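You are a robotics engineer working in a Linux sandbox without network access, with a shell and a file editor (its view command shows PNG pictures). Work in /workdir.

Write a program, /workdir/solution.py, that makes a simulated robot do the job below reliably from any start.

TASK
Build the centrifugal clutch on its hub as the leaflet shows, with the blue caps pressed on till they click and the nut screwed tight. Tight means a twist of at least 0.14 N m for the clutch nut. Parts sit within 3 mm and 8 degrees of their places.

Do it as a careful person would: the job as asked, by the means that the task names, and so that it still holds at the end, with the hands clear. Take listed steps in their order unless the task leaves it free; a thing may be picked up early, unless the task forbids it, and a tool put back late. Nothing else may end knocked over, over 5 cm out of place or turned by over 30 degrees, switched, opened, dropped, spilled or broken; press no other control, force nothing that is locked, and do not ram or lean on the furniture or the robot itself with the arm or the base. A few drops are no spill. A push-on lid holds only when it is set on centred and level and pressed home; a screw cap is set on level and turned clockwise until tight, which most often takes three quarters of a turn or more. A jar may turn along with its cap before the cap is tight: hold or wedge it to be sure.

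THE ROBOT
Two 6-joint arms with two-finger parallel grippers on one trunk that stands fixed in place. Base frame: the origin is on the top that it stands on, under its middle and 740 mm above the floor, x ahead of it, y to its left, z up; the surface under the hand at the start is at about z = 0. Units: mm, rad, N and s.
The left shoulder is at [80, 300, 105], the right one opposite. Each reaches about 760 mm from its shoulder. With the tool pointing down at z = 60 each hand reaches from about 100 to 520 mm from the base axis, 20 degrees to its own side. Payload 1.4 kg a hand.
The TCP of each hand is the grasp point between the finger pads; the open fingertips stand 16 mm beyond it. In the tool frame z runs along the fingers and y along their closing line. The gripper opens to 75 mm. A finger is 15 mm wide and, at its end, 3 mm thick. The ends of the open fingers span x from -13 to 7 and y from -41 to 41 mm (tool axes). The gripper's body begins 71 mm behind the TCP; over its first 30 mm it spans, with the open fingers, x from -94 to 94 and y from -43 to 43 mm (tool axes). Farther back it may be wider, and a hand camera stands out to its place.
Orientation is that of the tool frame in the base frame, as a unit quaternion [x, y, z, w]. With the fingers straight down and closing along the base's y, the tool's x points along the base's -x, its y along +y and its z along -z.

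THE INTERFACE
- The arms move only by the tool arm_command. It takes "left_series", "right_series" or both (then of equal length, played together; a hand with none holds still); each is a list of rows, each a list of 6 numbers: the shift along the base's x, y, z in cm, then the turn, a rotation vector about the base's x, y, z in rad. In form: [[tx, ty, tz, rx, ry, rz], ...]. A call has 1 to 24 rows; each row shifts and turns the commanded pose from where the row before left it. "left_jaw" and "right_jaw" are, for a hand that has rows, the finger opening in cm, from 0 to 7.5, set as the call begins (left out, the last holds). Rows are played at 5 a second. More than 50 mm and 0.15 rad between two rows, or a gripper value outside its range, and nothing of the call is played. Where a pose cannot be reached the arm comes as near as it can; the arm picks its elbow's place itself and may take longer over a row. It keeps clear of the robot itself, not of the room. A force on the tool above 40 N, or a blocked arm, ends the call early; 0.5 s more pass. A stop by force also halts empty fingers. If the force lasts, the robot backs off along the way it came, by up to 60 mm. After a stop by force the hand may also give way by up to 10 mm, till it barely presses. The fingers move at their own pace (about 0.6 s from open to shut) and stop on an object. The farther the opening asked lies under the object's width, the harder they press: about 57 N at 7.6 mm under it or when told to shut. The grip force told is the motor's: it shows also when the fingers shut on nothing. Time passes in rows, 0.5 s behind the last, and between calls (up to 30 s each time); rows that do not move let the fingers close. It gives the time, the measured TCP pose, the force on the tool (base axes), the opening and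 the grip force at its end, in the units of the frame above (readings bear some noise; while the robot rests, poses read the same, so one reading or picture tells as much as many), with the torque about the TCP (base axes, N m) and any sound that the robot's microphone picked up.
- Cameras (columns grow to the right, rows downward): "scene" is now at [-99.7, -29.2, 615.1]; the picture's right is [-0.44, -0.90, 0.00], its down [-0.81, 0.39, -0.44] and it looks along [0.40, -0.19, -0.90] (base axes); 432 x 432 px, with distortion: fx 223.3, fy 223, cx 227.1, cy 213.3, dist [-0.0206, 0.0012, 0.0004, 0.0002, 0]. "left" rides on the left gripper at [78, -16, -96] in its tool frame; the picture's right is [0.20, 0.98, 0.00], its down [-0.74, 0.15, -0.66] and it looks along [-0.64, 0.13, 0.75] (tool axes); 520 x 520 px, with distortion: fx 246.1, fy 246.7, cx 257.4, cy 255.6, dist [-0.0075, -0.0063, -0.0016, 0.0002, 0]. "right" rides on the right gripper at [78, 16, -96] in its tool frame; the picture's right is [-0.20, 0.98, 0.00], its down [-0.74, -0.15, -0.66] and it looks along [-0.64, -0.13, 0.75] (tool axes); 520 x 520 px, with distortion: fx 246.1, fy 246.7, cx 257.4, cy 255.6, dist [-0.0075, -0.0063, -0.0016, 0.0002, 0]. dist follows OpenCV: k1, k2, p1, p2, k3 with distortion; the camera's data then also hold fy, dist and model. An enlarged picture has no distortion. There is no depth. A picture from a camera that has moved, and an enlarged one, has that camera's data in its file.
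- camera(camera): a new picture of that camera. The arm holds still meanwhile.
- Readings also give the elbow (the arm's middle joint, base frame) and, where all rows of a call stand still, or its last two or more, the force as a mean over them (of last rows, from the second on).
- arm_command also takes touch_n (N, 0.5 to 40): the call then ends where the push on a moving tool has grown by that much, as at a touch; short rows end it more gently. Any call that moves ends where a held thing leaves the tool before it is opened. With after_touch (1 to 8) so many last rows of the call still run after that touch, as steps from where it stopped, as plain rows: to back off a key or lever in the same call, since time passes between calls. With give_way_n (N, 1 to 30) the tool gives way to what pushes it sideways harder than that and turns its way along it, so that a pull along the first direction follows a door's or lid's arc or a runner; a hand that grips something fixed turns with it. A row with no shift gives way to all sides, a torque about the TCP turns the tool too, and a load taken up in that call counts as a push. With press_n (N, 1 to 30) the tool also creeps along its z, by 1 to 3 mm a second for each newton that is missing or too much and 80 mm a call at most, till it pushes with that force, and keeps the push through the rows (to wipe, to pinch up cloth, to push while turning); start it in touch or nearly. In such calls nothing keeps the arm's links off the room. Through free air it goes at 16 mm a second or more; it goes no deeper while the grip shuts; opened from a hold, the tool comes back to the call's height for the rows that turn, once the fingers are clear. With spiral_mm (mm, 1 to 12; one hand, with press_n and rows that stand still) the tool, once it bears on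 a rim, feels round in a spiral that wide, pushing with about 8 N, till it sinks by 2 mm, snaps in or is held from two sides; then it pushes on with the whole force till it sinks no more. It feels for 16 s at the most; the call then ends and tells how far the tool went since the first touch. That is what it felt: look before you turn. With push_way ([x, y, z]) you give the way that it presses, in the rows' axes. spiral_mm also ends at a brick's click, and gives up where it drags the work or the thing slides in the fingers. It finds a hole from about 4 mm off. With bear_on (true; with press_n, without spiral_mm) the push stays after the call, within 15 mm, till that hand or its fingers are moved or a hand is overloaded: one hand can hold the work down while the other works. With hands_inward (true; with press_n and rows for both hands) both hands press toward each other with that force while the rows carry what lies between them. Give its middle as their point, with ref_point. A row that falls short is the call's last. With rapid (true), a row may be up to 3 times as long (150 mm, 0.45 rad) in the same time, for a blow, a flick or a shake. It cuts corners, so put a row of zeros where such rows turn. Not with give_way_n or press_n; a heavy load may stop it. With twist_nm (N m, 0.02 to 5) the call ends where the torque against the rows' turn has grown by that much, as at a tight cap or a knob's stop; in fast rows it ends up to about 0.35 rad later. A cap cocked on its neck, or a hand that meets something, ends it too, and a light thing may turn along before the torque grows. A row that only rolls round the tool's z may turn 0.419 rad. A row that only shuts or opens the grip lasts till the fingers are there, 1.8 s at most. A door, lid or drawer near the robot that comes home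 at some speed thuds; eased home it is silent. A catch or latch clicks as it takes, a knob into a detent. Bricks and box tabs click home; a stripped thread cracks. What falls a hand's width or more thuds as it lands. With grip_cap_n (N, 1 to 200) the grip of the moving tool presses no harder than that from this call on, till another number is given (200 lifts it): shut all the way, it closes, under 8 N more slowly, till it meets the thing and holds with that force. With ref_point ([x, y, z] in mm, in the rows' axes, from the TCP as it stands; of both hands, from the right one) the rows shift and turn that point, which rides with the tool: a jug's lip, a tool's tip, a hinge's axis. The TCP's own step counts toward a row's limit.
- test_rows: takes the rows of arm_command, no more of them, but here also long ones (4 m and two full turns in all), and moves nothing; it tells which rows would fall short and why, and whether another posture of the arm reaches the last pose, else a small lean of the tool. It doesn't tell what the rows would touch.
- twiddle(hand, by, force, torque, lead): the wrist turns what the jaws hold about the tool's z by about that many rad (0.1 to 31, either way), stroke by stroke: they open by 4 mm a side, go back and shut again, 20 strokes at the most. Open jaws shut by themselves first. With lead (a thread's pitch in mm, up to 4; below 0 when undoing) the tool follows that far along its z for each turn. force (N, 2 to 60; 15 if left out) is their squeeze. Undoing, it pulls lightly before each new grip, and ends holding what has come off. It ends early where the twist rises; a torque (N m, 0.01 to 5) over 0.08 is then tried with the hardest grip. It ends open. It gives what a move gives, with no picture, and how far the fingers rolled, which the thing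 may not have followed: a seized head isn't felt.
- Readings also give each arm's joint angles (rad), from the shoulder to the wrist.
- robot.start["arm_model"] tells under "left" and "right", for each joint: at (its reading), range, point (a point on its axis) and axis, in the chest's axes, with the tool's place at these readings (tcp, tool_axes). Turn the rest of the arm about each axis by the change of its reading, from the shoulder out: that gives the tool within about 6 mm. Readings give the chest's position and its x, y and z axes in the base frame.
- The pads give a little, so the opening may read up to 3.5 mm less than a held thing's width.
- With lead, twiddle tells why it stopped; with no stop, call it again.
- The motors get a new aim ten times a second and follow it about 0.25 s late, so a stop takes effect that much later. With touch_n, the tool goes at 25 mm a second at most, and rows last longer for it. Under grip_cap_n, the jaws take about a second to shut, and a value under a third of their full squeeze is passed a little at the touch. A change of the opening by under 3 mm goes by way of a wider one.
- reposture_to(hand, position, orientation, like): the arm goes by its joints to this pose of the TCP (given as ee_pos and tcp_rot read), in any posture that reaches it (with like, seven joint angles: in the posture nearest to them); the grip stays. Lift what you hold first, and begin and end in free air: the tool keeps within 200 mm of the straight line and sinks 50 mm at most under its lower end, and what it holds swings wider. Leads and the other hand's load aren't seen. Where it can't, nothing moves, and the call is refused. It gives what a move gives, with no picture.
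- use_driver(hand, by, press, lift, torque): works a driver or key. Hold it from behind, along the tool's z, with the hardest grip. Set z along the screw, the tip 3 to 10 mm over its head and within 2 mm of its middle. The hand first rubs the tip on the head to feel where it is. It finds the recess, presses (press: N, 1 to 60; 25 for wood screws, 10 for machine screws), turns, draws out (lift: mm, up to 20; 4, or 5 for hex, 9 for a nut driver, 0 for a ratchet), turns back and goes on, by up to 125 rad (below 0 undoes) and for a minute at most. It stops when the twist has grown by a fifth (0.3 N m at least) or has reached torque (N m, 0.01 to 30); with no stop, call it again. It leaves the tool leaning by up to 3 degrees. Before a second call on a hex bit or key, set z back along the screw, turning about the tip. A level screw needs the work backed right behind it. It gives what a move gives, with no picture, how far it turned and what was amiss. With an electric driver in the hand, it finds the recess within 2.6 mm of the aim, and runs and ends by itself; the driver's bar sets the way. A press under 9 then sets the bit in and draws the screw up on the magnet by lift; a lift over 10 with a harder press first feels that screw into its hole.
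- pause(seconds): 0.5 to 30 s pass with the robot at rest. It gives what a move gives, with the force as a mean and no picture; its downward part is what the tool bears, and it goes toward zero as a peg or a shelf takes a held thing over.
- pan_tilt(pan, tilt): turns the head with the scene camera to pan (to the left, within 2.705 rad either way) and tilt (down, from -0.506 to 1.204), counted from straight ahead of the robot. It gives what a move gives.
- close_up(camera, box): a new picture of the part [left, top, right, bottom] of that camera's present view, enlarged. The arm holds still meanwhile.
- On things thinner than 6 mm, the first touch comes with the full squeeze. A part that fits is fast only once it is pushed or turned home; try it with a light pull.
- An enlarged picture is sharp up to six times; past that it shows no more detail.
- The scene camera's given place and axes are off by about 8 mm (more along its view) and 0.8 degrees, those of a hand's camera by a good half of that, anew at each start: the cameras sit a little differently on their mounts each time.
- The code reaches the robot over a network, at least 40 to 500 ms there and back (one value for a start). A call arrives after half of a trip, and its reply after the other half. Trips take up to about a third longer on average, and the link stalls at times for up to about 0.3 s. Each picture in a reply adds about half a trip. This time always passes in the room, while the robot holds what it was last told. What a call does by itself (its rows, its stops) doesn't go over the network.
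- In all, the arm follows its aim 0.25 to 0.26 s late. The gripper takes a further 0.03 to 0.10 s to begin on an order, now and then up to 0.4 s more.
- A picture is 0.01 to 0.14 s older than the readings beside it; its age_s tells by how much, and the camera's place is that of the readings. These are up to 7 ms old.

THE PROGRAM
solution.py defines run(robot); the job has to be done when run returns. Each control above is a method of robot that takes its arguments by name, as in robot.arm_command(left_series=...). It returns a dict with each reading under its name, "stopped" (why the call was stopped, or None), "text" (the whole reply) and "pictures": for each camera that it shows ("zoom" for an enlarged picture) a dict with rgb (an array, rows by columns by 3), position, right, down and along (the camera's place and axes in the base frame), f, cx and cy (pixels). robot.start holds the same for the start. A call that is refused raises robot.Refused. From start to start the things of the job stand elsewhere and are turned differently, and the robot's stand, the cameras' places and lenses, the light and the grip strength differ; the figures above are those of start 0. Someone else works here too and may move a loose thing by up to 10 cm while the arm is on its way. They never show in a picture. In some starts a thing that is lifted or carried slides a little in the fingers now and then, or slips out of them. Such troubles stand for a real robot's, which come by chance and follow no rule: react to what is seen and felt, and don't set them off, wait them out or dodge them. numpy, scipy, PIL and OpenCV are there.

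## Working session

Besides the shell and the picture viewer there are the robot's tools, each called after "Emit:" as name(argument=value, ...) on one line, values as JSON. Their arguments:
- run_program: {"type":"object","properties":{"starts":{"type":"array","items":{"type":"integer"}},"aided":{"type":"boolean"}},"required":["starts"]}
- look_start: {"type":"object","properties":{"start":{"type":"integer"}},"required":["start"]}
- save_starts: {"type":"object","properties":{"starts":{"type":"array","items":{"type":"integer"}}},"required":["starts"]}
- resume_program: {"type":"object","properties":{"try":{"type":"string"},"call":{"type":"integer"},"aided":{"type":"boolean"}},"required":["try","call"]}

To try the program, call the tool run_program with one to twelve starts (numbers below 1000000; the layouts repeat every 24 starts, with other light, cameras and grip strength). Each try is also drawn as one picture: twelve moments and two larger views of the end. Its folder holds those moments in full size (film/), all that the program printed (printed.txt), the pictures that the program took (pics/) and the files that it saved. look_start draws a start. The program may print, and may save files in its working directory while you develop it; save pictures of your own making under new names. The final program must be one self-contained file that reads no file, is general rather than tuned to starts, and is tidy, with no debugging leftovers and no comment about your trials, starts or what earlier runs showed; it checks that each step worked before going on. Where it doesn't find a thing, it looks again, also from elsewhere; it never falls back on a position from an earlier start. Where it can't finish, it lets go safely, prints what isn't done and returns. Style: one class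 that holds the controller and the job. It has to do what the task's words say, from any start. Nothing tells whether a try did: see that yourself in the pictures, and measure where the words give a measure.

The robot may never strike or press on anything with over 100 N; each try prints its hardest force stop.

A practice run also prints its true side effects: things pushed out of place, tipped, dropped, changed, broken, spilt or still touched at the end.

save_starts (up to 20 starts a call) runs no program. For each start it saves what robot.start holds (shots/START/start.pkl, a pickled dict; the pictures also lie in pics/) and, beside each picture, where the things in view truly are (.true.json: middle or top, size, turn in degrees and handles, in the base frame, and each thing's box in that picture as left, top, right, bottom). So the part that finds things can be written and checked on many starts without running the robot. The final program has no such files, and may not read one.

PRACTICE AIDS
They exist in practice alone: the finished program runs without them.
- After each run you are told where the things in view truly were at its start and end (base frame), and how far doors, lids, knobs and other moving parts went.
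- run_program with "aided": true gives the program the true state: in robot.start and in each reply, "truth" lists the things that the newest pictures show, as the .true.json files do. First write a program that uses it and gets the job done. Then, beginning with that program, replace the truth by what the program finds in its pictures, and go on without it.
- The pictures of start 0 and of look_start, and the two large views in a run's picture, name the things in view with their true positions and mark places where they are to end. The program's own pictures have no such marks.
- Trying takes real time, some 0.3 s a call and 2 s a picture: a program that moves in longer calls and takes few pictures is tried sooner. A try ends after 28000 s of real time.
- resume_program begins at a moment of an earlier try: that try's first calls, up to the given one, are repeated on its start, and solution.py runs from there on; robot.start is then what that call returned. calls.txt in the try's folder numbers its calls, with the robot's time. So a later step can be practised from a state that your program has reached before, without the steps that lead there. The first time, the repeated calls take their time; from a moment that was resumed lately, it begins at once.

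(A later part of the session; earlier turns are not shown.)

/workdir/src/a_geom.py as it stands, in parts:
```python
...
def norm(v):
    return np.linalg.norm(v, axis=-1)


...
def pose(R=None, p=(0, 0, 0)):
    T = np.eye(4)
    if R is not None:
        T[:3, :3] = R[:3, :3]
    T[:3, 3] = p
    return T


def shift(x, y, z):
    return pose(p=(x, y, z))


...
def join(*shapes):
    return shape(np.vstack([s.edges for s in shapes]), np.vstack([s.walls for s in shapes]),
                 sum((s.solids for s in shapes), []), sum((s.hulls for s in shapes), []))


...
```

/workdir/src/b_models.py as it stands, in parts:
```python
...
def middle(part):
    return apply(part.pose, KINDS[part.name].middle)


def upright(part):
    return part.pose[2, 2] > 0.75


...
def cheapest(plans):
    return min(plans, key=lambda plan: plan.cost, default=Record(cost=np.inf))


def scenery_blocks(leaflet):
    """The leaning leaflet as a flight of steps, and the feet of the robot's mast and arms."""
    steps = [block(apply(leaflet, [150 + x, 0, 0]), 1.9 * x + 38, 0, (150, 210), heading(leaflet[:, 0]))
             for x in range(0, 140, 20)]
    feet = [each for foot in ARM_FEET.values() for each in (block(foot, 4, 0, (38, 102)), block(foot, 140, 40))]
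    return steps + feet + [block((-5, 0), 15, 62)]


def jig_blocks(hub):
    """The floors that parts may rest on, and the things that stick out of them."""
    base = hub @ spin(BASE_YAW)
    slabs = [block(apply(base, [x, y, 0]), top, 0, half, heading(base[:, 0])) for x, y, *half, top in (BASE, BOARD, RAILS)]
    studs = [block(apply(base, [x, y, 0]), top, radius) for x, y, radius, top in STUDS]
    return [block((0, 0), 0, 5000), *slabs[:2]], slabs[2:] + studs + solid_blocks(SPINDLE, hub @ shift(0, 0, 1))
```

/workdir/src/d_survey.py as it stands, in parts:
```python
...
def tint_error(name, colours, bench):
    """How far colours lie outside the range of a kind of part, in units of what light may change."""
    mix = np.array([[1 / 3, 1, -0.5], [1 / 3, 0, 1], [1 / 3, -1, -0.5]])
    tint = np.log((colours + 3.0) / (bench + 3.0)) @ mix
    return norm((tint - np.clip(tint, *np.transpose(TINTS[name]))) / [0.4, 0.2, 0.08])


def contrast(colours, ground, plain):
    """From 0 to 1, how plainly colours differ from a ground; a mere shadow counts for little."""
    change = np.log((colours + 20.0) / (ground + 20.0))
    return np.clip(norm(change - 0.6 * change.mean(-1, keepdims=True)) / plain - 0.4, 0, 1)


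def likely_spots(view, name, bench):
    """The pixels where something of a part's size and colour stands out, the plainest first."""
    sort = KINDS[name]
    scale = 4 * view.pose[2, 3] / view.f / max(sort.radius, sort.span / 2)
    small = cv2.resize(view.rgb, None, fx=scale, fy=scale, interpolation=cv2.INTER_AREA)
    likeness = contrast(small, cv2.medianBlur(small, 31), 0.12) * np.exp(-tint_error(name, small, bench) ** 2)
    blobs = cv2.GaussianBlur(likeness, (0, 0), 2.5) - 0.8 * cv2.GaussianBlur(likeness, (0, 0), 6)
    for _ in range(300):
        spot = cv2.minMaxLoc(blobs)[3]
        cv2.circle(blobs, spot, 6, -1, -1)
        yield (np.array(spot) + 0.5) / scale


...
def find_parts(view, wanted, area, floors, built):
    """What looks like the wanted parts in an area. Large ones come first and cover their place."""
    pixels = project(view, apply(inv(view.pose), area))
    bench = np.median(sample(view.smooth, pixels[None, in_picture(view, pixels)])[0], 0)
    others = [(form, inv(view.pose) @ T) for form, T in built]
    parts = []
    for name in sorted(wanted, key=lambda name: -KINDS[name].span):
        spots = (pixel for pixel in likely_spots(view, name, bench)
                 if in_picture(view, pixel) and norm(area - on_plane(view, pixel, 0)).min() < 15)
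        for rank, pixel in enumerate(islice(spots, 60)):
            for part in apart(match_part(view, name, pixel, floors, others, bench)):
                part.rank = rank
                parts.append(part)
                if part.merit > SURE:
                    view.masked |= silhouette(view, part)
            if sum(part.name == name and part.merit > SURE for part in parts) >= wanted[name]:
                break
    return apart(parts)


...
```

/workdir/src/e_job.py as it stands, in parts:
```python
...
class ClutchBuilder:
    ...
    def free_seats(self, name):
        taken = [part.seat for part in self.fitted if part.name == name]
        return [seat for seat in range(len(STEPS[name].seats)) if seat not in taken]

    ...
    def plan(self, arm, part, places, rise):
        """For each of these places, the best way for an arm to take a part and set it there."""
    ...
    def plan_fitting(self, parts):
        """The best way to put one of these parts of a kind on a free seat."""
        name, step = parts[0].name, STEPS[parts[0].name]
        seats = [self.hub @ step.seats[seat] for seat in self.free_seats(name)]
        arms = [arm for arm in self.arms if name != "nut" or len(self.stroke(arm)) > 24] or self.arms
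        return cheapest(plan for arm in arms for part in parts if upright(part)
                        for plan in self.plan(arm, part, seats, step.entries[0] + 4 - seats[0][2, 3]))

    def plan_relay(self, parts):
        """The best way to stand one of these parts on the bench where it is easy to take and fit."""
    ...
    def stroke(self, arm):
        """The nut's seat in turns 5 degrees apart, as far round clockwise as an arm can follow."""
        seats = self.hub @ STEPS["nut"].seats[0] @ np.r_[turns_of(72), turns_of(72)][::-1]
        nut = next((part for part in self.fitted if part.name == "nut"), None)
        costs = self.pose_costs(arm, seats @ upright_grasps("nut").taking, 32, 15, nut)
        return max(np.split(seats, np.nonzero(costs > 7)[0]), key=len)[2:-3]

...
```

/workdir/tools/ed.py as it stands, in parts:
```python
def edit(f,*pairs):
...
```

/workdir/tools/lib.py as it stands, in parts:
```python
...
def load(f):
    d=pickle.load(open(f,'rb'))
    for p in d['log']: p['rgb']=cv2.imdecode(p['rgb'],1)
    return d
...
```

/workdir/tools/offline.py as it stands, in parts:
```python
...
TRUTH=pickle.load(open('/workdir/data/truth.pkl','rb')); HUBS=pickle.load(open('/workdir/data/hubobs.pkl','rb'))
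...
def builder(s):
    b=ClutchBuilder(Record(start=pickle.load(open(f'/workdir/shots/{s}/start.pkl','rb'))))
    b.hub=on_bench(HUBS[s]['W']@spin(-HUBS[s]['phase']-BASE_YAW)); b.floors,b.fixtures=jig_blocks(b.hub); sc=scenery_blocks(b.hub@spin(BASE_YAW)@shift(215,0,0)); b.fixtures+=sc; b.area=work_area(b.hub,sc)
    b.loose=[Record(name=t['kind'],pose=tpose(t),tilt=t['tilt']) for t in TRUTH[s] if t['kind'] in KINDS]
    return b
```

```bash
cd /workdir; sed -n 381,729p src/e_job.py
```

```text
        return [Record(cost=costs[index, k], arm=arm, part=part, index=index, place=places[index],
                       turn=grasps.turns[taking[k].argmin()], taking=grasps.taking[k], putting=grasps.putting[k])
                for index, k in enumerate(costs.argmin(1)) if np.isfinite(costs[index, k])]

    def plan_fitting(self, parts):
        """The best way to put one of these parts of a kind on a free seat."""
        name, step = parts[0].name, STEPS[parts[0].name]
        seats = [self.hub @ step.seats[seat] for seat in self.free_seats(name)]
        arms = [arm for arm in self.arms if name != "nut" or len(self.stroke(arm)) > 24] or self.arms
        return cheapest(plan for arm in arms for part in parts if upright(part)
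                        for plan in self.plan(arm, part, seats, step.entries[0] + 4 - seats[0][2, 3]))

    def plan_relay(self, parts):
        """The best way to stand one of these parts on the bench where it is easy to take and fit."""
        places = self.free_places(parts[0].name)
        onward = [min(self.plan_fitting([Record(name=parts[0].name, pose=place)]).cost, 50) for place in places]
        plans = [plan for arm in self.arms for part in parts for plan in self.plan(arm, part, places, 15)]
        for plan in plans:
            plan.cost += onward[plan.index] + 1.5 + 2 * self.relays
        return cheapest(plans)

    def free_places(self, name):
        """Places on the bare bench, with room round them, that both hands reach."""
        sort = KINDS[name]
        spots = np.mgrid[140:400:20, -200:201:20, 0:1].reshape(3, -1).T
        room = gaps(spots, self.floors[1:] + self.blocks()) - sort.span
        merit = np.minimum(room, 50) - np.maximum(np.max([norm((spots - arm.foot)[:, :2]) for arm in self.arms], 0) - 360, 0) / 4
        first = spots[merit.argmax()]
        second = spots[np.where(norm(spots - first) > 50, merit, -999).argmax()]
        return [shift(*spot) @ turn @ shift(*-sort.foot) for spot in (first, second)
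                for turn in turns_of(8)[:max(8 // len(sort.turns), 1)]]

    def stroke(self, arm):
        """The nut's seat in turns 5 degrees apart, as far round clockwise as an arm can follow."""
        seats = self.hub @ STEPS["nut"].seats[0] @ np.r_[turns_of(72), turns_of(72)][::-1]
        nut = next((part for part in self.fitted if part.name == "nut"), None)
        costs = self.pose_costs(arm, seats @ upright_grasps("nut").taking, 32, 15, nut)
        return max(np.split(seats, np.nonzero(costs > 7)[0]), key=len)[2:-3]

    def best_turn(self, arm, place, grasp, rise):
        """Of the turns in which the held part suits a place, the easiest for the arm."""
        sort = KINDS[arm.part.name]
        places = place @ sort.turns
        return places[self.pose_costs(arm, places @ grasp, sort.width + 4, rise, arm.part).argmin()]

    # ------------------------------------------------------------ handling parts

    def check_grip(self, arm):
        if abs(self.opening(arm) + 1 - KINDS[arm.part.name].width) > 4:
            raise RuntimeError(f"the {arm.part.name} is not between the fingers")

    def pick(self, plan):
        """Take a part up. Returns False if from near by it turns out to lie so that it needs a new plan."""
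        arm, part, sort = plan.arm, plan.part, KINDS[plan.part.name]
        self.take_over(arm)
        grasp, wide = plan.turn @ plan.taking, sort.width + 11
        planned = part.pose @ grasp
        above = max(each[2] for each in part_blocks(part)) - apply(planned, BETWEEN_TIPS)[2]
        self.travel(arm, raised(arm, planned, planned[2, 3] + above + 28), jaw=wide if self.opening(arm) > wide else None)
        if not self.sight_part(arm, part, 3, any_turn=True):
            self.mirages.append(middle(part))
            raise RuntimeError(f"the {part.name} is not where it was seen")
        target = part.pose @ grasp
        if norm(rotvec(inv(planned) @ target)) > 12 * DEG:
            return False
        self.glide(arm, [joints_to_reach(arm, raised(arm, target, target[2, 3] + above + 5))], jaw=wide)
        if not self.sight_part(arm, part, 1):
            raise RuntimeError(f"the {part.name} is lost from sight")
        target = part.pose @ grasp
        self.glide(arm, [joints_to_reach(arm, target)])
        self.settle(arm, BETWEEN_TIPS, apply(target, BETWEEN_TIPS), 0.9, 3)
        note("pick", part.name, step_of(inv(target) @ self.tool(arm)))
        if norm((self.tool(arm) - target)[:3, 3]) > 4:
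            raise RuntimeError(f"the fingers do not get round the {part.name}")
        arm.part, arm.grasp = part, plan.taking
        self.play(arm, [shift(0, 0, -2 * (part.name == "washer")) @ arm.aim], jaw=0, grip_cap_n=sort.force)
        note("grip", self.opening(arm), self.reading[arm.side + "_grip_force"])
        try:
            self.check_grip(arm)
            self.slide(arm, 14 * Z, 7)
            self.sight_load(arm)
        except RuntimeError:
            self.glide(arm, [joints_to_reach(arm, target)])
            self.let_go(arm, wide)
            raise
        return True

    def let_go(self, arm, opening):
        """Take the load off the fingers, open them and draw them up."""
        arm.part = None
        self.play(arm, sweep(arm.foot, joints_for(arm.foot, arm.aim), arm.joints))
        self.play(arm, [arm.aim] * 2, jaw=max(opening, self.opening(arm) + 4), grip_cap_n=200)
        self.rise(arm, 6, 14, 30)

    def load_foot(self, arm):
        """The middle of the held part's foot, in the tool frame."""
        return apply(inv(arm.grasp), KINDS[arm.part.name].foot)

    def lower_to(self, arm, height, beyond, within):
        """Lower the held part to a height; where it catches, ease it round under a light push."""
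        point = self.load_foot(arm)
        self.slide(arm, (height - beyond - apply(true_tool(arm, arm.aim, arm.error), point)[2]) * Z, 5)
        for radius in (2.5, 5, None):
            note("lowered", height, apply(self.tool(arm), point)[2], self.reading[arm.side + "_ft_force"], self.opening(arm))
            self.check_grip(arm)
            if apply(self.tool(arm), point)[2] < height + within:
                return True
            if radius:
                circle = [shift(*polar(radius, angle), 0) @ arm.aim for angle in np.arange(12) * np.pi / 4]
                self.play(arm, circle + [arm.aim])
        return False

    def hover(self, arm, seat, height):
        """Hold the part level and right above its seat, with its foot at a height."""
        above = shift(0, 0, height - seat[2, 3]) @ seat
        for _ in range(3):
            T = above @ arm.grasp
            self.glide(arm, [joints_to_reach(arm, raised(arm, T, z)) for z in np.linspace(self.tool(arm)[2, 3], T[2, 3], 3)])
            self.sight_load(arm)
            self.sight_hub(arm)
            askew = norm(rotvec(inv(above @ arm.grasp) @ self.tool(arm)))
            if askew < DEG:
                break
        if askew > 4 * DEG:
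            raise RuntimeError(f"the {arm.side} arm cannot hold the {arm.part.name} level over its seat")
        self.settle(arm, self.load_foot(arm), apply(above, KINDS[arm.part.name].foot), 0.6)
        note("settled", step_of(inv(above) @ self.tool(arm) @ inv(arm.grasp)))

    def set_down(self, arm, place, grasp):
        """Stand the held part on the bench, with the hand as it is in that grasp."""
        target = self.best_turn(arm, place, grasp, 15) @ grasp
        arm.part.pose = place
        self.travel(arm, shift(0, 0, 18) @ target)
        self.slide(arm, -22 * Z, 6)
        self.let_go(arm, KINDS[arm.part.name].width + 11)

    def put_on(self, plan):
        """Lower the held part onto its seat, let it go and see how it sits."""
        arm, part, step = plan.arm, plan.part, STEPS[plan.part.name]
        height, nut = plan.place[2, 3], part.name == "nut"
        seat = self.stroke(arm)[0] if nut else self.best_turn(arm, plan.place, arm.grasp, step.entries[0] + 4 - height)
        high = shift(0, 0, SHAFT_TOP + 14 - height) @ seat @ arm.grasp
        self.travel(arm, raised(arm, high, high[2, 3]))
        if KINDS[part.name].span > 30:
            self.sight_load(arm)
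        self.check_grip(arm)
        self.sight_hub(arm)
        self.heard = ""
        for _ in range(3):
            self.hover(arm, seat, step.entries[0] + 2.5)
            if self.start_thread(arm) if nut else all(self.lower_to(arm, entry - 4, 6, 0.5) for entry in step.entries):
                break
        else:
            raise RuntimeError(f"the {part.name} does not go on")
        if not nut:
            self.lower_to(arm, height + step.short, 7, 3)
        self.let_go(arm, KINDS[part.name].width + 5)
        self.loose = [each for each in self.loose if each is not part]
        self.sight_hub(arm)
        if not self.inspect(arm, part.name, self.free_seats(part.name)[plan.index]):
            raise RuntimeError(f"the {part.name} is not on its seat")

    def inspect(self, arm, name, seat):
        """Look for a part on a seat. It counts as fitted if it sits right, and else as still loose."""
        right = Record(name=name, pose=self.hub @ STEPS[name].seats[seat], seat=seat, clicked=self.clicked())
        leeway = STEPS[name].short * (name == "nut")
        part = Record(name=name, pose=shift(0, 0, leeway) @ right.pose)
        if not self.sight_part(arm, part, 2.5, any_turn=name != "plate"):
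            return False
        off = middle(part) - middle(right)
        note("INSPECT", name, off, angle_between(part.pose[:3, 2], Z) / DEG)
        if norm(off[:2]) < 3 and off[2] < 4 + leeway and part.pose[2, 2] > np.cos(7 * DEG):
            right.pose = part.pose if name == "nut" else right.pose
            self.fitted.append(right)
        else:
            self.loose.append(part)
        return True

    # ------------------------------------------------------------ the caps and the nut

    def clicked(self):
        """Whether a cap was heard to snap on, and not to pop off again."""
        return max(self.heard.rfind("snap"), self.heard.rfind("click")) > self.heard.rfind("pop")

    def press_cap(self, cap):
        """Press a cap with the shut fingertips till it clicks."""
        arm = self.nearest_arm(cap.pose[:3, 3])
        self.take_over(arm)
        targets = cap.pose @ turns_of(ROUND) @ leaning(0, (KINDS["cap"].height + 5) * Z)
        target = targets[self.pose_costs(arm, targets, 3, 15, cap).argmin()]
        self.travel(arm, shift(0, 0, 6) @ target, jaw=3)
        self.sight_hub(arm)
        self.glide(arm, [joints_to_reach(arm, target)])
        self.settle(arm, BETWEEN_TIPS, apply(target, BETWEEN_TIPS), 1)
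        self.heard, idle = "", self.reading[arm.side + "_ft_force"][2]
        for _ in range(10):
            self.slide(arm, -7 * Z, 3)
            note("pressed", step_of(inv(target) @ self.tool(arm)), self.reading[arm.side + "_ft_force"])
            if self.clicked() or abs(self.reading[arm.side + "_ft_force"][2] - idle) > 25:
                break
        self.rise(arm, 0, 10, 20)
        cap.clicked = self.clicked()
        if not cap.clicked:
            raise RuntimeError("a cap has not clicked")
        return True

    def turn_nut(self, arm, seats, height, **options):
        """Lead the fingers through these turns of the nut, with its foot at a height."""
        joints = joints_to_reach(arm, shift(0, 0, height - seats[0][2, 3]) @ seats @ arm.grasp)
        return self.play(arm, [tool_at(arm.foot, each) for each in np.clip(joints, *JOINT_RANGE)], **options)

    def start_thread(self, arm):
        """Set the nut on the shaft, give it a first turn, and try with a light pull whether it has caught."""
        stroke = self.stroke(arm)
        stroke = stroke[norm((stroke @ arm.grasp - self.tool(arm))[:, :3, 0]).argmin():]
        top = stroke[0][2, 3] + STEPS["nut"].short
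        self.lower_to(arm, top, 4, 1.5)
        if self.turn_nut(arm, stroke, top - 4, twist_nm=0.3):
            self.slide(arm, 12 * Z, 6)
            note("pulled", apply(self.tool(arm), self.load_foot(arm))[2], self.reading[arm.side + "_ft_force"])
            if apply(self.tool(arm), self.load_foot(arm))[2] < top + 3.5:
                return True
        done = norm((stroke @ arm.grasp - self.tool(arm))[:, :3, 0]).argmin()
        self.turn_nut(arm, stroke[done::-1], top + 6)
        return False

    def tighten(self, nut):
        """Run the nut down stroke by stroke till it stands firm against the wrist."""
        arm = max(self.arms, key=lambda arm: len(self.stroke(arm)) - 3 * arm.resting)
        self.take_over(arm)
        stroke, arm.grasp = self.stroke(arm), upright_grasps("nut").taking[0]
        self.travel(arm, raised(arm, stroke[0] @ arm.grasp, SHAFT_TOP + 42))
        self.play(arm, [arm.aim], jaw=32, grip_cap_n=200)
        self.sight_hub(arm)
        self.glide(arm, [joints_to_reach(arm, raised(arm, stroke[0] @ arm.grasp, nut.pose[2, 3] + up)) for up in (36, 28, 21)])
        at, limit, idle = 0, 0.25, 0.05
        for _ in range(30):
            self.sight_part(arm, nut, 1, any_turn=True)
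            height = np.clip(nut.pose[2, 3], stroke[0][2, 3], stroke[0][2, 3] + 8) - PITCH / 2
            start = np.abs(wrap(heading(stroke[:12, :2, 0].T) - heading(nut.pose[:, 0]), np.pi / 3)).argmin()
            back = np.linspace(at, start, abs(at - start) // 4 + 2).round().astype(int)
            self.turn_nut(arm, stroke[[*back[1:], start]], height, rapid=True)
            self.play(arm, [arm.aim], jaw=0)
            if abs(self.opening(arm) - KINDS["nut"].width) > 4:
                raise RuntimeError("the nut is not between the fingers")
            tight = False
            if self.turn_nut(arm, stroke[start + 1:], height, twist_nm=limit):
                idle = self.reading[arm.side + "_torque"][2]
            else:
                self.play(arm, [self.hub @ spin(-turn * DEG) @ inv(self.hub) @ arm.aim for turn in (3.5, 7, 7, 7)])
                tight, limit = self.reading[arm.side + "_torque"][2] - idle > TIGHT, min(limit + 0.03, 0.4)
            note("stroke", start, nut.pose[2, 3], self.opening(arm), idle, self.reading[arm.side + "_torque"][2], self.reading[arm.side + "_ft_force"])
            nut.pose = pose(self.tool(arm) @ inv(arm.grasp), apply(self.hub, height * Z))
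            if tight:
                self.let_go(arm, 32)
                return True
            self.play(arm, [arm.aim], jaw=32)
            at = norm((stroke - nut.pose)[:, :3, 0]).argmin()
        raise RuntimeError("the nut does not get tight")

    # ------------------------------------------------------------ the whole job

    def clear_hands(self):
        """Set down what a hand still holds, and open fingers that are shut on something."""
        for arm in self.arms:
            if arm.part and self.opening(arm) > 3:
                self.set_down(arm, min(self.free_places(arm.part.name), key=lambda place: self.pose_costs(
                    arm, place @ KINDS[arm.part.name].turns @ arm.grasp, self.opening(arm), 15).min()), arm.grasp)
            elif not arm.resting:
                self.let_go(arm, 20)

    def insist(self, action, *arguments, tries):
        """Repeat an action till it has worked. After a mishap, clear the hands and trust nothing seen before."""
        for _ in range(tries):
            try:
                if self.unsure:
                    self.clear_hands()
                if action(*arguments):
                    self.mishaps, self.relays, self.unsure = [], 0, False
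                    return True
            except (RuntimeError, self.robot.Refused) as trouble:
                print(f"Trying again: {trouble}.")
                note("TROUBLE", trouble)
                self.mishaps += [self.tool(arm) for arm in self.arms if not arm.resting]
                self.unsure = True
        return False

    def fit_one(self, name, left):
        """Do the next thing that it takes to fit a part of this kind. Returns whether only so many seats are left."""
        if self.unsure or not any(part.name == name for part in self.loose):
            self.survey([name])
            if sum(part.name == name and part.merit > 0.57 for part in self.loose) < len(self.free_seats(name)) and self.mishaps:
                arm = self.nearest_arm(self.hub[:3, 3])
                self.look_at(arm, apply(self.hub, DISC_TOP * Z))
                self.sight_hub(arm)
                for seat in self.free_seats(name):
                    self.inspect(arm, name, seat)
            self.unsure = False
        parts = [part for part in self.loose if part.name == name]
        if len(self.free_seats(name)) > left:
            if not parts:
                raise RuntimeError(f"no {name} is to be seen")
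            direct = self.plan_fitting(parts)
            plan = direct if direct.cost < 2.5 else cheapest([direct, self.plan_relay(parts)])
            note("PLAN", name, direct.cost, plan.cost)
            if plan.cost == np.inf:
                raise RuntimeError(f"no hand can take a {name}")
            if self.pick(plan):
                if plan is direct:
                    self.put_on(plan)
                else:
                    self.relays += upright(plan.part)
                    self.set_down(plan.arm, plan.place, plan.arm.grasp if upright(plan.part) else plan.putting)
                    self.survey([name])
        return len(self.free_seats(name)) <= left

    def build(self):
        """Follow the leaflet. Returns what is not done."""
        if self.hub is None:
            for arm in self.arms:
                self.find_fingers(arm)
            if not (self.insist(self.find_hub, tries=2) and self.insist(self.survey, list(STEPS), tries=3)):
                return ["the hub or its parts were not found, so nothing is built"]
        undone = []
        for name, step in STEPS.items():
            for left in reversed(range(len(step.seats))):
                if len(self.free_seats(name)) <= left:
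                    continue
                checkpoint(self)
                if not self.insist(self.fit_one, name, left, tries=12):
                    return undone + [f"{each}: {len(self.free_seats(each))} not fitted" for each in STEPS if self.free_seats(each)]
            for part in self.fitted:
                if name == part.name == "cap" and not (part.clicked or self.insist(self.press_cap, part, tries=3)):
                    undone.append("a cap was pressed but not heard to click")
        checkpoint(self)
        if not self.insist(self.tighten, self.fitted[-1], tries=4):
            undone.append("the nut is not tight")
        return undone

    def withdraw(self):
        self.rest()
        return True


def run(robot):
    builder = ClutchBuilder(robot)
    undone = builder.build()
    builder.insist(builder.withdraw, tries=4)
    print("Not done: " + "; ".join(undone) + "." if undone else "The clutch is built.")
```

```bash
cd /workdir; cat tools/harness.py tools/offline.py tools/det4.py tools/det.py; cat tools/sh.sh tools/v.sh tools/ed.py tools/lib.py
```

```text
"""dev harness: tracing, checkpoints, resume"""
import lib,os,time,traceback
from lib import *
S=Record(calls=0,n=0,log=None,t0=time.time(),truth={},limit=3000)
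class Spy:
    def __init__(s,r): s.r=r; s.start=r.start; s.Refused=r.Refused
    def __getattr__(s,k):
        def f(**kw):
            S.calls+=1
            if S.calls>S.limit: raise KeyboardInterrupt('call limit')
            r=getattr(s.r,k)(**kw); S.last=r
            if r.get('pictures'): S.truth=r.get('truth')
            extra=[l for l in r['text'].split('\n') if not l.startswith(('clock','left','right','chest','head')) and 'times; it has' not in l and l.strip() not in ('','taken')]
            if extra: note('TEXT',k,' | '.join(extra)[:400])
            return r
        return f
def fmt(x):
    if isinstance(x,(np.ndarray,list)):
        x=np.array(x,float)
        if x.shape==(6,): x=x/UNITS[6:12]
        return '['+' '.join('%.1f'%v for v in x.ravel())+']'
    return '%.2f'%x if isinstance(x,(float,np.floating)) else str(x)
def note(*a):
    if S.log is None: S.log=open('trace.txt','w')
    print(S.calls,*map(fmt,a),file=S.log,flush=True)
def trace(view,tag,form,found,guess,others=()):
    if found: note(tag,found.score,found.shown,step_of(inv(guess)@found.pose))
    else: note(tag,'nothing')
    im=view.rgb[...,::-1].copy(); cv2.drawContours(im,cv2.findContours(view.masked,cv2.RETR_LIST,cv2.CHAIN_APPROX_SIMPLE)[0],-1,(255,0,255))
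    for u in visible_edges(view,form,found.pose if found else guess,others)[1]: cv2.circle(im,tuple(np.round(u*8).astype(int)),8,(0,255,0),-1,cv2.LINE_AA,3)
    cv2.putText(im,'%s %.2f'%(tag,found.score if found else 0),(3,510),0,.6,(0,255,255),2); cv2.imwrite('t%04d.jpg'%S.calls,im,[1,85])
    name=[k for k,v in KINDS.items() if v.form is form]
    with open('views.pkl','ab') as f: pickle.dump(dict(call=S.calls,tag=tag,name=name[0] if name else 'hub',jpg=cv2.imencode('.jpg',view.rgb,[1,96,cv2.IMWRITE_JPEG_SAMPLING_FACTOR,cv2.IMWRITE_JPEG_SAMPLING_FACTOR_444])[1],lens=view.lens,mask=cv2.imencode('.png',view.masked)[1],guess=guess,found=found),f)
def checkpoint(b):
    pickle.dump({k:v for k,v in b.__dict__.items() if k not in('robot','reading')} | {'arms':[Record(**{**a.__dict__,'view':Record(**{**a.view.__dict__,'smooth':None,'rgb':[0]*520,'masked':None})}) for a in b.arms]},open('ck%d.pkl'%S.calls,'wb'))
    note('CK','t=%.0f'%(time.time()-S.t0),'clock',b.reading.get('clock'))
    pickle.dump({k:v for k,v in b.reading.items() if k not in('pictures','truth')},open('rd%d.pkl'%S.calls,'wb'))
def show(view,found,likeliest):
    im=draw(view,[(KINDS[p.name].form,inv(view.pose)@p.pose) for p in likeliest][:0])
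    for p in found:
        u=project(view,apply(inv(view.pose),middle(p))).astype(int); ok=any(p is q for q in likeliest)
        cv2.putText(im,'%s %.2f'%(p.name,p.merit),(int(u[0])+12,int(u[1])-10),0,.7,(0,255,0) if ok else (0,0,255),2); cv2.circle(im,(int(u[0]),int(u[1])),3,(255,255,0),-1)
    cv2.imwrite('t%04d.jpg'%S.calls,im,[1,80])
    pickle.dump(Record(**{**view.__dict__,'smooth':None,'masked':None,'rgb':cv2.imencode('.jpg',view.rgb,[1,96,cv2.IMWRITE_JPEG_SAMPLING_FACTOR,cv2.IMWRITE_JPEG_SAMPLING_FACTOR_444])[1]}),open('sv%d.pkl'%S.calls,'wb'))
    note('SURVEY',len(likeliest),' '.join('%s%s %.2f%s'%('' if any(p is q for q in likeliest) else '~',p.name,p.merit,'' if upright(p) else 'T') for p in found if (p.merit<.66 and any(p is q for q in likeliest)) or (p.merit>.5 and not any(p is q for q in likeliest)) or (not upright(p) and any(p is q for q in likeliest))))
lib.note,lib.trace,lib.checkpoint,lib.show=note,trace,checkpoint,show
def make(robot,resume=None):
    if not resume: return ClutchBuilder(Spy(robot))
    run,call=resume; b=ClutchBuilder.__new__(ClutchBuilder); b.__dict__=pickle.load(open(f'/workdir/runs/{run}/ck{call}.pkl','rb'))
    b.reading=pickle.load(open(f'/workdir/runs/{run}/rd{call}.pkl','rb')); b.robot=Spy(robot); S.calls=call; return b
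def full(robot,resume=None):
    b=make(robot,resume)
    def f():
        undone=b.build(); b.insist(b.withdraw,tries=4); note('UNDONE',str(undone))
        v=b.enlarge('scene',b.whole_view('scene'),project(b.whole_view('scene'),apply(inv(b.head)@b.hub,[[0,0,60]]))); cv2.imwrite('end.jpg',v.rgb[...,::-1])
    go(f)
def go(f):
    try: f()
    except BaseException: note(traceback.format_exc()[-700:])
    note('END t=%.0f'%(time.time()-S.t0))
def tru(word): return [(t['centre'],t['yaw'],t['tilt']) for t in (S.last.get('truth') or []) if word in t['name']]
from lib import *
import lib
TRUTH=pickle.load(open('/workdir/data/truth.pkl','rb')); HUBS=pickle.load(open('/workdir/data/hubobs.pkl','rb'))
def tpose(t):
    k=t['kind']; T=shift(*t['centre'])@spin(t['yaw']*DEG)
    if k=='shoe': return T@shift(-21.21,-26.57,-8)@spin(13.4*DEG)
    return T@shift(0,0,-round(KINDS[k].height/2+.01+.4*(k=='plate')))@spin(30*DEG*(k=='nut'))
def builder(s):
    b=ClutchBuilder(Record(start=pickle.load(open(f'/workdir/shots/{s}/start.pkl','rb'))))
    b.hub=on_bench(HUBS[s]['W']@spin(-HUBS[s]['phase']-BASE_YAW)); b.floors,b.fixtures=jig_blocks(b.hub); sc=scenery_blocks(b.hub@spin(BASE_YAW)@shift(215,0,0)); b.fixtures+=sc; b.area=work_area(b.hub,sc)
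    b.loose=[Record(name=t['kind'],pose=tpose(t),tilt=t['tilt']) for t in TRUTH[s] if t['kind'] in KINDS]
    return b
from det import *
import collections
def spots(view,name,bench,v):
    sort = KINDS[name]
    scale = 4 * view.pose[2, 3] / view.f / max(sort.radius, sort.span / 2)
    small = cv2.resize(view.rgb, None, fx=scale, fy=scale, interpolation=cv2.INTER_AREA)
    c=contrast(small, cv2.medianBlur(small, 31), v[0]); 
    if v[1]: c=np.minimum(c,contrast(small,bench,v[1]))
    likeness = c * np.exp(-v[2]*tint_error(name, small, bench) ** 2)
    blobs = cv2.GaussianBlur(likeness, (0, 0), v[3]) - v[4] * cv2.GaussianBlur(likeness, (0, 0), 2.4*v[3])
    for _ in range(300):
        spot = cv2.minMaxLoc(blobs)[3]
        cv2.circle(blobs, spot, 6, -1, -1)
        yield (np.array(spot) + 0.5) / scale
V=[(.12,0,1,2.5,.8),(.12,.12,1,2.5,.8),(.12,.12,1,3.3,1),(.09,.1,.5,3.3,1),(.12,.12,.3,3.3,1),(.09,.09,1,3.3,1)]
def job(s):
    m,hub,sc=level(s); k=int(s.split('start')[1].split('/')[0]) if isinstance(s,str) else s
    hub,off,parts,leaf=pickle.load(open('data/found%d.pkl'%k,'rb')); area=work_area(hub,scenery_blocks(leaf))
    pixels = project(m, apply(inv(m.pose), area)); bench = np.median(sample(m.smooth, pixels[None, in_picture(m, pixels)])[0], 0); out=[]
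    for name in sorted(KINDS, key=lambda name: -KINDS[name].span):
        tr=[middle(Record(name=name,pose=tpose(t)))+off for t in TRUTH[k%24] if t['kind']==name]
        tr=[c for c in tr if name=='washer' or any(p.name==name and p.merit>.55 and norm((middle(p)-c)[:2])<10 for p in parts)]
        for i,v in enumerate(V):
            P=np.array(list(spots(m,name,bench,v))); P=P[in_picture(m,P)]; w=on_plane(m,P,0); P=P[[norm(area-x).min()<15 for x in w]]
            for c in tr:
                d=norm(on_plane(m,P,c[2])-c)<KINDS[name].span*.9+1; out.append((i,name,d.argmax() if d.any() else 99,k))
        for p in parts:
            if p.name==name and p.merit>SURE: m.masked|=silhouette(m,p)
    return out
if __name__=='__main__':
    R=sum(multiprocessing.Pool(2).map(job,[s for s in range(24) if s!=4]+glob.glob('runs/031*/mos.pkl'),1),[])
    for i,v in enumerate(V):
        print(v,' '.join('%s %s'%(n,','.join('%d@%d'%r for r in sorted([r[2:] for r in R if r[:2]==(i,n)],reverse=True)[:3])) for n in KINDS))
from offline import *
import time,multiprocessing,os
cv2.setNumThreads(1)
def level(s):
    if isinstance(s,str):
        m=pickle.load(open(s,'rb'))[0]; m.rgb=cv2.imdecode(m.rgb,1); m.masked=cv2.imdecode(m.masked,0); m.smooth=cv2.GaussianBlur(np.float32(m.rgb),(0,0),.8); r=m.jig
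    else:
        m=getmos(s); m.masked=cv2.dilate(cv2.erode(np.uint8(m.rgb.sum(-1)==0),np.ones((21,21))),np.ones((29,29))); r=fit(m,JIG,inv(m.pose)@HUBS[s]['W']@spin(-HUBS[s]['phase']-BASE_YAW),[3,3,3,.01,.01,.01],8)
    W=m.pose@r.pose; hub=shift(*W[:2,3],0)@spin(heading(W[:,0])); m.pose=hub@inv(r.pose); return m,hub,r.score
def one(s):
    t0=time.time(); m,hub,sc=level(s); floors,fix=jig_blocks(hub)
    parts=find_parts(m,{n:len(s.seats) for n,s in STEPS.items()},work_area(hub,scenery_blocks(find_leaflet(m,hub))),floors,[(SPINDLE,hub)])
    if isinstance(s,str): s=int(s.split('start')[1].split('/')[0])
    tr=[t for t in TRUTH[s%24] if t['kind'] in KINDS]; C=np.array([middle(Record(name=t['kind'],pose=tpose(t))) for t in tr])
    d=[min((middle(p)-c for c,t in zip(C,tr) if t['kind']==p.name),key=norm) for p in parts if p.merit>.6]; off=np.median(d,0)
    pickle.dump((hub,off,parts,find_leaflet(m,hub)),open('data/found%d.pkl'%s,'wb'))
    used=set(); o=[]
    for t,c in zip(tr,C):
        k=[i for i,p in enumerate(parts) if p.name==t['kind'] and norm((middle(p)-c-off)[:2])<10]
        if not k: o.append('-%s%d,%d'%(t['kind'],*c[:2])); continue
        used.add(k[0]); p=parts[k[0]]; tilt=angle_between(p.pose[:3,2],Z)/DEG
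        if p.rank>19: o.append('%s#%d'%(p.name,p.rank))
        if p.merit<.62 or abs(tilt-t['tilt'])>15: o.append('%s %.2f(%.2f %.2f) t%d/%d'%(p.name,p.merit,p.found.score,p.ring,tilt,t['tilt']))
    f=['%s %.2f(%.2f %.2f) t%d %s'%(p.name,p.merit,p.found.score,p.ring,angle_between(p.pose[:3,2],Z)/DEG,(middle(p)-hub[:3,3])[:2].astype(int)) for i,p in enumerate(parts) if i not in used]
    print(s,'%.0fs'%(time.time()-t0),', '.join(o),' FALSE:',', '.join(f[:1]),flush=True)
if __name__=='__main__':
    multiprocessing.Pool(2).map(one,[int(a) if a.isdigit() else a for a in sys.argv[1:]] or [s for s in range(24) if s!=4]+glob.glob('runs/031*/mos.pkl'),1)
#!/bin/sh
grep -v -E "^[0-9]+ (sight [0-9.]+ 0.[789]|pick|load 0.[789]|settled|PLAN [a-z]+ [0-2]\.)" $(/workdir/tools/tr.sh $1)/trace.txt | grep -v '^  '
#!/bin/bash
# v.sh run cols size calls...
d=$(/workdir/tools/tr.sh $1); c=$2; s=$3; shift 3; f=""
for n in "$@"; do f="$f $d/t$(printf %04d $n).jpg"; done
cd /workdir; python3 tools/mont.py $c $s $f
def edit(f,*pairs):
    s=open(f).read()
    for a,b in zip(pairs[::2],pairs[1::2]):
        if isinstance(a,tuple):
            assert s.count(a[0])==1,(s.count(a[0]),a[0]); i=s.index(a[0]); j=s.index(a[1],i+1) if a[1] else len(s); s=s[:i]+b+s[j:]
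        else:
            assert s.count(a)==1,(s.count(a),a); s=s.replace(a,b)
    open(f,'w').write(s)
import sys,pickle,glob; sys.path[:0]=['/workdir/tools']
for _f in sorted(glob.glob('/workdir/src/[a-z]_*.py')): exec(compile(open(_f).read(),_f,'exec'))
from mont import mont
np.set_printoptions(precision=2,suppress=True,linewidth=200)
def load(f):
    d=pickle.load(open(f,'rb'))
    for p in d['log']: p['rgb']=cv2.imdecode(p['rgb'],1)
    return d
def draw(view,items,k=1):
    im=cv2.resize(view.rgb[...,::-1].copy(),None,fx=k,fy=k,interpolation=cv2.INTER_CUBIC)
    for i,(form,T) in enumerate(items):
        for u in visible_edges(view,form,T,items[:i]+items[i+1:])[1]:
            cv2.circle(im,tuple(np.round(((u+.5)*k-.5)*8).astype(int)),7,[(0,255,0),(255,0,255),(255,255,0)][i%3],-1,cv2.LINE_AA,3)
    return im
def getmos(s):
    m=pickle.load(open(f'/workdir/data/mos{s}.pkl','rb')); m.smooth=cv2.GaussianBlur(np.float32(m.rgb),(0,0),.8); return m
```

```bash
cd /workdir; sed -i 's/^V=.*/V=[(.12,0,1,2.5,.8),(.12,.12,4,2.5,.8),(.12,.12,10,2.5,.8),(.12,.12,4,2,.8),(.16,.16,4,2,.8),(.2,.2,2,2,.8),(.16,.16,2,2,1)]/' tools/det4.py; time python3 tools/det4.py
```

```text
(0.12, 0, 1, 2.5, 0.8) bush 6@2,4@2,3@7 damper 29@19,23@19,15@8 shoe 29@20,26@13,21@21 plate 0@46,0@27,0@24 cap 2@47,2@46,2@27 bearing 12@47,7@11,7@5 drum 3@17,3@10,2@8 washer 99@12,85@14,58@17 nut 99@14,23@10,22@17
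(0.12, 0.12, 4, 2.5, 0.8) bush 5@2,4@2,3@17 damper 65@19,60@19,46@21 shoe 22@20,18@13,15@12 plate 0@46,0@27,0@24 cap 2@47,2@46,2@27 bearing 19@47,6@12,5@3 drum 2@17,1@46,1@24 washer 43@12,33@14,29@24 nut 37@14,20@46,18@22
(0.12, 0.12, 10, 2.5, 0.8) bush 6@2,5@2,3@17 damper 89@19,83@19,63@5 shoe 20@12,16@47,16@20 plate 0@46,0@27,0@24 cap 2@47,2@46,2@27 bearing 22@47,8@12,6@3 drum 1@46,1@24,1@18 washer 25@12,22@23,19@24 nut 20@14,19@7,18@46
(0.12, 0.12, 4, 2, 0.8) bush 7@2,4@7,4@2 damper 67@19,66@19,46@21 shoe 14@47,14@20,14@16 plate 0@46,0@27,0@24 cap 2@47,2@46,2@27 bearing 19@47,3@11,1@27 drum 1@46,1@27,1@24 washer 33@12,25@3,23@23 nut 32@14,31@46,22@22
(0.16, 0.16, 4, 2, 0.8) bush 7@2,4@2,3@7 damper 53@19,52@19,33@21 shoe 17@20,15@12,14@15 plate 0@46,0@27,0@24 cap 2@47,2@46,2@27 bearing 12@47,1@14,1@2 drum 1@46,1@27,1@24 washer 40@12,34@14,27@24 nut 28@14,23@46,16@12
(0.2, 0.2, 2, 2, 0.8) bush 4@2,3@7,2@47 damper 29@19,25@19,20@6 shoe 22@20,9@13,8@15 plate 0@46,0@27,0@24 cap 2@47,2@46,2@27 bearing 6@47,1@14,0@46 drum 1@47,1@27,1@24 washer 57@14,52@12,45@19 nut 47@14,25@12,21@23
(0.16, 0.16, 2, 2, 1) bush 5@2,3@7,2@47 damper 22@19,16@19,16@15 shoe 20@20,11@15,9@47 plate 0@46,0@27,0@24 cap 2@47,2@46,2@27 bearing 12@47,1@2,0@46 drum 2@10,1@17,1@14 washer 64@14,49@12,41@19 nut 34@14,10@13,9@46
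real	1m14.351s
user	2m23.490s
sys	0m0.733s
```

```bash
cd /workdir; python3 - <<'E'
import sys; sys.path.insert(0,'tools')
from ed import edit
edit('src/d_survey.py',
('    likeness = contrast(small, cv2.medianBlur','    for _ in range(300)'),
'''    plain = np.minimum(contrast(small, cv2.medianBlur(small, 31), 0.16), contrast(small, bench, 0.16))
    likeness = plain * np.exp(-3 * tint_error(name, small, bench) ** 2)
    blobs = cv2.GaussianBlur(likeness, (0, 0), 2) - 0.8 * cv2.GaussianBlur(likeness, (0, 0), 5)
''','for _ in range(300):\n        spot','for _ in range(400):\n        spot','islice(spots, 60)','islice(spots, 100)')
E
cat > tools/plantest.py <<'E'
from offline import *
import time,multiprocessing
cv2.setNumThreads(1)
lib.note=lambda *a:None
def job(s):
    t0=time.time(); b=builder(s%24)
    hub,off,parts,leaf=pickle.load(open('data/found%d.pkl'%s,'rb'))
    b.hub=hub; b.floors,b.fixtures=jig_blocks(hub); sc=scenery_blocks(leaf); b.fixtures+=sc
    tr=b.loose; b.loose=[]
    for t in tr:
        c=[p for p in parts if p.name==t.name and norm((middle(p)-middle(t)-off)[:2])<10]
        t.pose=shift(*off[:2],0)@t.pose
        b.loose.append(c[0] if c else t)
    o=['%d hub %d,%d stroke %d/%d:'%(s,*hub[:2,3],*[len(b.stroke(a)) for a in b.arms])]
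    for name,step in STEPS.items():
        while b.free_seats(name):
            ps=[p for p in b.loose if p.name==name]
            d=b.plan_fitting(ps); plan=d if d.cost<2.5 else cheapest([d,b.plan_relay(ps)])
            if plan.cost==np.inf:
                o.append('%s NONE'%name); plan=Record(part=ps[0],index=0,place=hub@step.seats[b.free_seats(name)[0]]); d=plan
            elif plan is not d:
                o.append('%s%s relay %s %.1f<%.1f'%(name,'' if upright(plan.part) else 'T',plan.arm.side[0],plan.cost,d.cost)); b.relays+=upright(plan.part); plan.part.pose=plan.place; continue
            else: o.append(plan.arm.side[0] if d.cost<2.5 else '%s %s %.1f'%(name,plan.arm.side[0],d.cost))
            b.relays=0; b.loose=[p for p in b.loose if p is not plan.part]; b.fitted.append(Record(name=name,pose=plan.place,seat=b.free_seats(name)[plan.index]))
    print(' '.join(o),'%.0fs'%(time.time()-t0),flush=True)
if __name__=='__main__': multiprocessing.Pool(2).map(job,[int(a) for a in sys.argv[1:]] or [s for s in range(24) if s!=4],1)
E
time python3 tools/plantest.py 2>&1 | tail -40
```

```text
1 hub 317,73 stroke 45/0: l l l l l l shoe l 2.8 shoe l 3.0 shoe r 3.5 r l l r bearing l 4.0 r washer l 3.1 l 4s
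0 hub 312,-136 stroke 0/46: r r r r r r shoe r 3.0 shoe r 3.0 shoe r 4.6 r r r r bearing r 3.5 r washer relay l 5.2<6.4 washer r 3.0 r 4s
3 hub 304,169 stroke 46/0: l l l l l damper relay l 6.3<6.5 l shoe l 2.6 shoe l 2.8 shoe l 3.0 l l l l bearing l 3.5 r washer l 2.6 l 4s
2 hub 267,-82 stroke 0/46: l l bushT relay l 2.6<inf r r r r shoe l 2.7 shoe r 3.0 shoe r 4.6 r r l r bearing r 3.8 r washer l 3.6 r 4s
5 hub 295,-24 stroke 8/45: l l bush relay l 4.7<5.5 r r l r shoe l 2.8 shoe l 3.0 shoe l 3.1 r r l l bearing r 3.8 r washer l 2.9 nut relay l 2.2<inf r 4s
6 hub 307,-132 stroke 0/45: r l l r r r shoe r 3.1 shoe r 3.2 shoe r 3.4 r r r cap relay l 2.6<3.5 r bearing r 4.2 r washer r 2.8 r 4s
7 hub 307,-73 stroke 0/46: l bushT relay r 2.7<inf r bushT relay l 3.4<inf r r l r shoe l 2.6 shoe r 3.0 shoe r 3.5 r r r r bearing l 5.2 r washer r 3.4 nut NONE 4s
8 hub 324,-78 stroke 0/45: r r r l damper l 2.6 damper relay r 4.2<4.4 r shoe r 3.0 shoe r 3.1 shoe relay r 5.4<inf shoe r 3.7 r r l r bearing r 3.8 r washer r 3.2 nut relay l 2.1<inf r 5s
9 hub 302,79 stroke 45/0: l l l l l damper NONE shoe l 3.0 shoe l 3.0 shoe r 3.1 r l l capT relay r 4.1<inf l bearing l 3.5 r washer l 3.1 nut l 2.6 4s
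10 hub 310,-136 stroke 0/45: r r r r r r shoe r 3.0 shoe r 3.4 shoe r 3.6 r r r capT relay l 3.5<inf r bearing r 3.9 r washer r 4.0 r 4s
11 hub 294,68 stroke 46/0: l r l l l damper l 2.6 shoe l 2.9 shoe l 2.9 shoe r 3.4 r l l l bearing l 3.6 r washer l 3.0 l 4s
12 hub 310,70 stroke 45/0: l l bushT relay l 3.5<inf l l l l shoe l 2.6 shoe l 3.3 shoe relay r 4.3<inf shoe l 2.7 l l l capT relay r 4.4<inf r bearing l 3.9 r washer l 2.7 l 4s
13 hub 315,-75 stroke 0/46: r r l r r r shoe r 3.0 shoe r 3.4 shoe r 3.5 r l l l bearing r 3.7 r washer r 5.1 r 4s
14 hub 271,313 stroke 47/0: l l l l l l shoe l 2.9 shoe l 3.1 shoe relay r 6.2<6.3 shoe l 2.6 l l l l bearing l 3.5 l washer l 2.7 l 3s
16 hub 314,-146 stroke 0/46: r r bush relay l 2.5<2.8 r r r r shoe r 3.1 shoe r 3.9 shoe relay r 4.8<5.1 shoe r 3.0 r r l cap relay l 2.8<4.5 r bearing r 3.8 r washer r 2.8 r 4s
15 hub 313,-27 stroke 4/45: r l bush relay l 3.3<3.4 r l r l shoe l 2.9 shoe r 3.0 shoe relay r 4.8<inf shoe l 3.3 r r l cap l 3.8 bearing r 4.0 r washer l 3.7 r 5s
17 hub 319,-134 stroke 0/46: r r l r r damperT relay r 3.1<inf r shoe r 3.0 shoe r 3.1 shoe r 3.4 r r r r bearing r 3.6 r washer r 3.0 r 3s
18 hub 305,151 stroke 46/0: l l l l l l shoe l 2.6 shoe l 2.9 shoe l 3.3 l l l l bearing l 3.5 l washer l 3.1 l 3s
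19 hub 313,-42 stroke 1/46: l l bushT relay l 2.7<inf r l r damper NONE shoe l 2.6 shoe r 3.0 shoe r 3.5 r r l l bearing r 3.9 r washer l 3.2 r 4s
20 hub 315,-33 stroke 2/46: r l l r l l shoe l 2.5 shoe r 3.0 shoe r 3.5 r r l r bearing r 4.1 r washer r 2.7 r 4s
21 hub 321,-122 stroke 0/45: r r r r r r shoe r 3.0 shoe r 3.1 shoe r 3.5 r r l r bearing relay l 5.1<7.1 bearing r 3.6 r washer r 2.7 nut relay l 2.1<inf r 4s
22 hub 319,-128 stroke 0/46: r r bush r 2.9 r l damper l 2.5 shoe r 3.0 shoe r 4.1 shoe relay r 5.9<inf shoe r 3.5 r r r cap relay l 2.6<3.6 r bearing r 3.7 r washer r 3.2 r 4s
23 hub 314,-131 stroke 0/45: r l l r r damperT relay l 3.6<inf r shoe r 3.0 shoe r 3.1 shoe relay l 11.1<inf shoe r 3.4 r r r r bearing relay l 5.0<7.1 bearing r 3.5 r washer r 2.6 nut relay l 2.0<inf r 4s
real	0m47.513s
user	1m30.174s
sys	0m0.147s
```

```bash
cd /workdir; cat > /tmp/a.py <<'E'
import sys; sys.path.insert(0,'/workdir/tools')
from offline import *
for s,n in ((7,'nut'),(9,'damper'),(19,'damper'),(23,'bearing'),(47,'bearing'),(11,'bush')):
    hub,off,parts,leaf=pickle.load(open('data/found%d.pkl'%s,'rb'))
    print(s,n,hub[:2,3],off)
    for t in TRUTH[s%24]:
        if t['kind']==n: print('  T',t['centre'],t['tilt'],t['yaw'],[int(norm(t['centre'][:2]-f[:2])) for f in ARM_FEET.values()])
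    for p in parts:
        if p.name==n and p.merit>.5: print('  F',middle(p)-off,p.pose[:3,2],round(p.merit,2))
E
python3 /tmp/a.py
```

```text
7 nut [307.46 -73.18] [-2.35  7.67  0.  ]
  T [63.0, 165.0, 8.0] 0 -70.0 [135, 465]
  F [ 61.4  164.59   7.5 ] [0. 0. 1.] 0.75
9 damper [302.72  79.69] [-6.61  9.93  0.01]
  T [411.0, 148.0, 7.0] 0 27.0 [382, 569]
  T [250.0, 419.0, 6.0] 90 -176.0 [224, 743]
  T [449.0, 41.0, 7.0] 0 -128.0 [467, 517]
  F [411.02 147.66   6.79] [0. 0. 1.] 0.83
  F [448.38  39.81   6.79] [0. 0. 1.] 0.83
  F [247.99 422.33   6.  ] [ 0.96  0.26 -0.  ] 0.6
  F [352.84 483.72   6.  ] [ 0.71 -0.7  -0.  ] 0.59
  F [ 388.99 -359.17    5.99] [-0.01 -1.   -0.  ] 0.52
  F [550.03 374.55   6.  ] [ 0.49 -0.87 -0.  ] 0.52
19 damper [313.78 -42.76] [  4.42 -11.32   0.  ]
  T [230.0, 28.0, 6.0] 90 -92.0 [320, 369]
  T [137.0, 120.0, 7.0] 0 -105.0 [195, 427]
  T [133.0, 33.0, 7.0] 0 165.0 [276, 340]
  F [137.29 121.69   6.8 ] [-0. -0.  1.] 0.77
  F [133.2   33.63   6.8 ] [-0. -0.  1.] 0.77
  F [228.14  28.1    6.01] [-0.02 -1.   -0.  ] 0.67
  F [539.29 364.71   6.01] [ 0.49 -0.87 -0.  ] 0.61
  F [419.36 411.96   6.01] [ 0.59 -0.81 -0.  ] 0.58
  F [ 402.46 -421.66    6.  ] [ 0.63  0.77 -0.  ] 0.54
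23 bearing [ 314.27 -131.05] [4.45 0.03 0.  ]
  T [283.0, 240.0, 11.0] 90 0.0 [230, 584]
  F [ 334.33 -318.42   11.53] [0.62 0.79 0.  ] 0.55
  F [285.16  23.64  20.29] [ 0.   -1.   -0.01] 0.55
  F [ 491.53 -567.14   11.53] [0.66 0.75 0.  ] 0.55
  F [ 554.37 -431.27   11.67] [0.58 0.81 0.01] 0.52
  F [300.36  23.58  20.31] [-0.   -1.   -0.01] 0.5
47 bearing [ 320.34 -140.35] [ 9.61 -9.04  0.01]
  T [283.0, 240.0, 11.0] 90 0.0 [230, 584]
  F [281.47 240.4   11.57] [ 0.01 -1.   -0.  ] 0.63
  F [284.51  23.38  20.13] [ 0.01 -1.   -0.  ] 0.52
11 bush [294.12  68.69] [-14.76  -1.12   0.  ]
  T [396.0, 385.0, 6.0] 90 -98.0 [346, 762]
  T [453.0, 372.0, 8.0] 0 -74.0 [399, 778]
  T [100.0, 91.0, 8.0] 0 -13.0 [212, 393]
  F [98.08 92.89  8.01] [ 0. -0.  1.] 0.7
```

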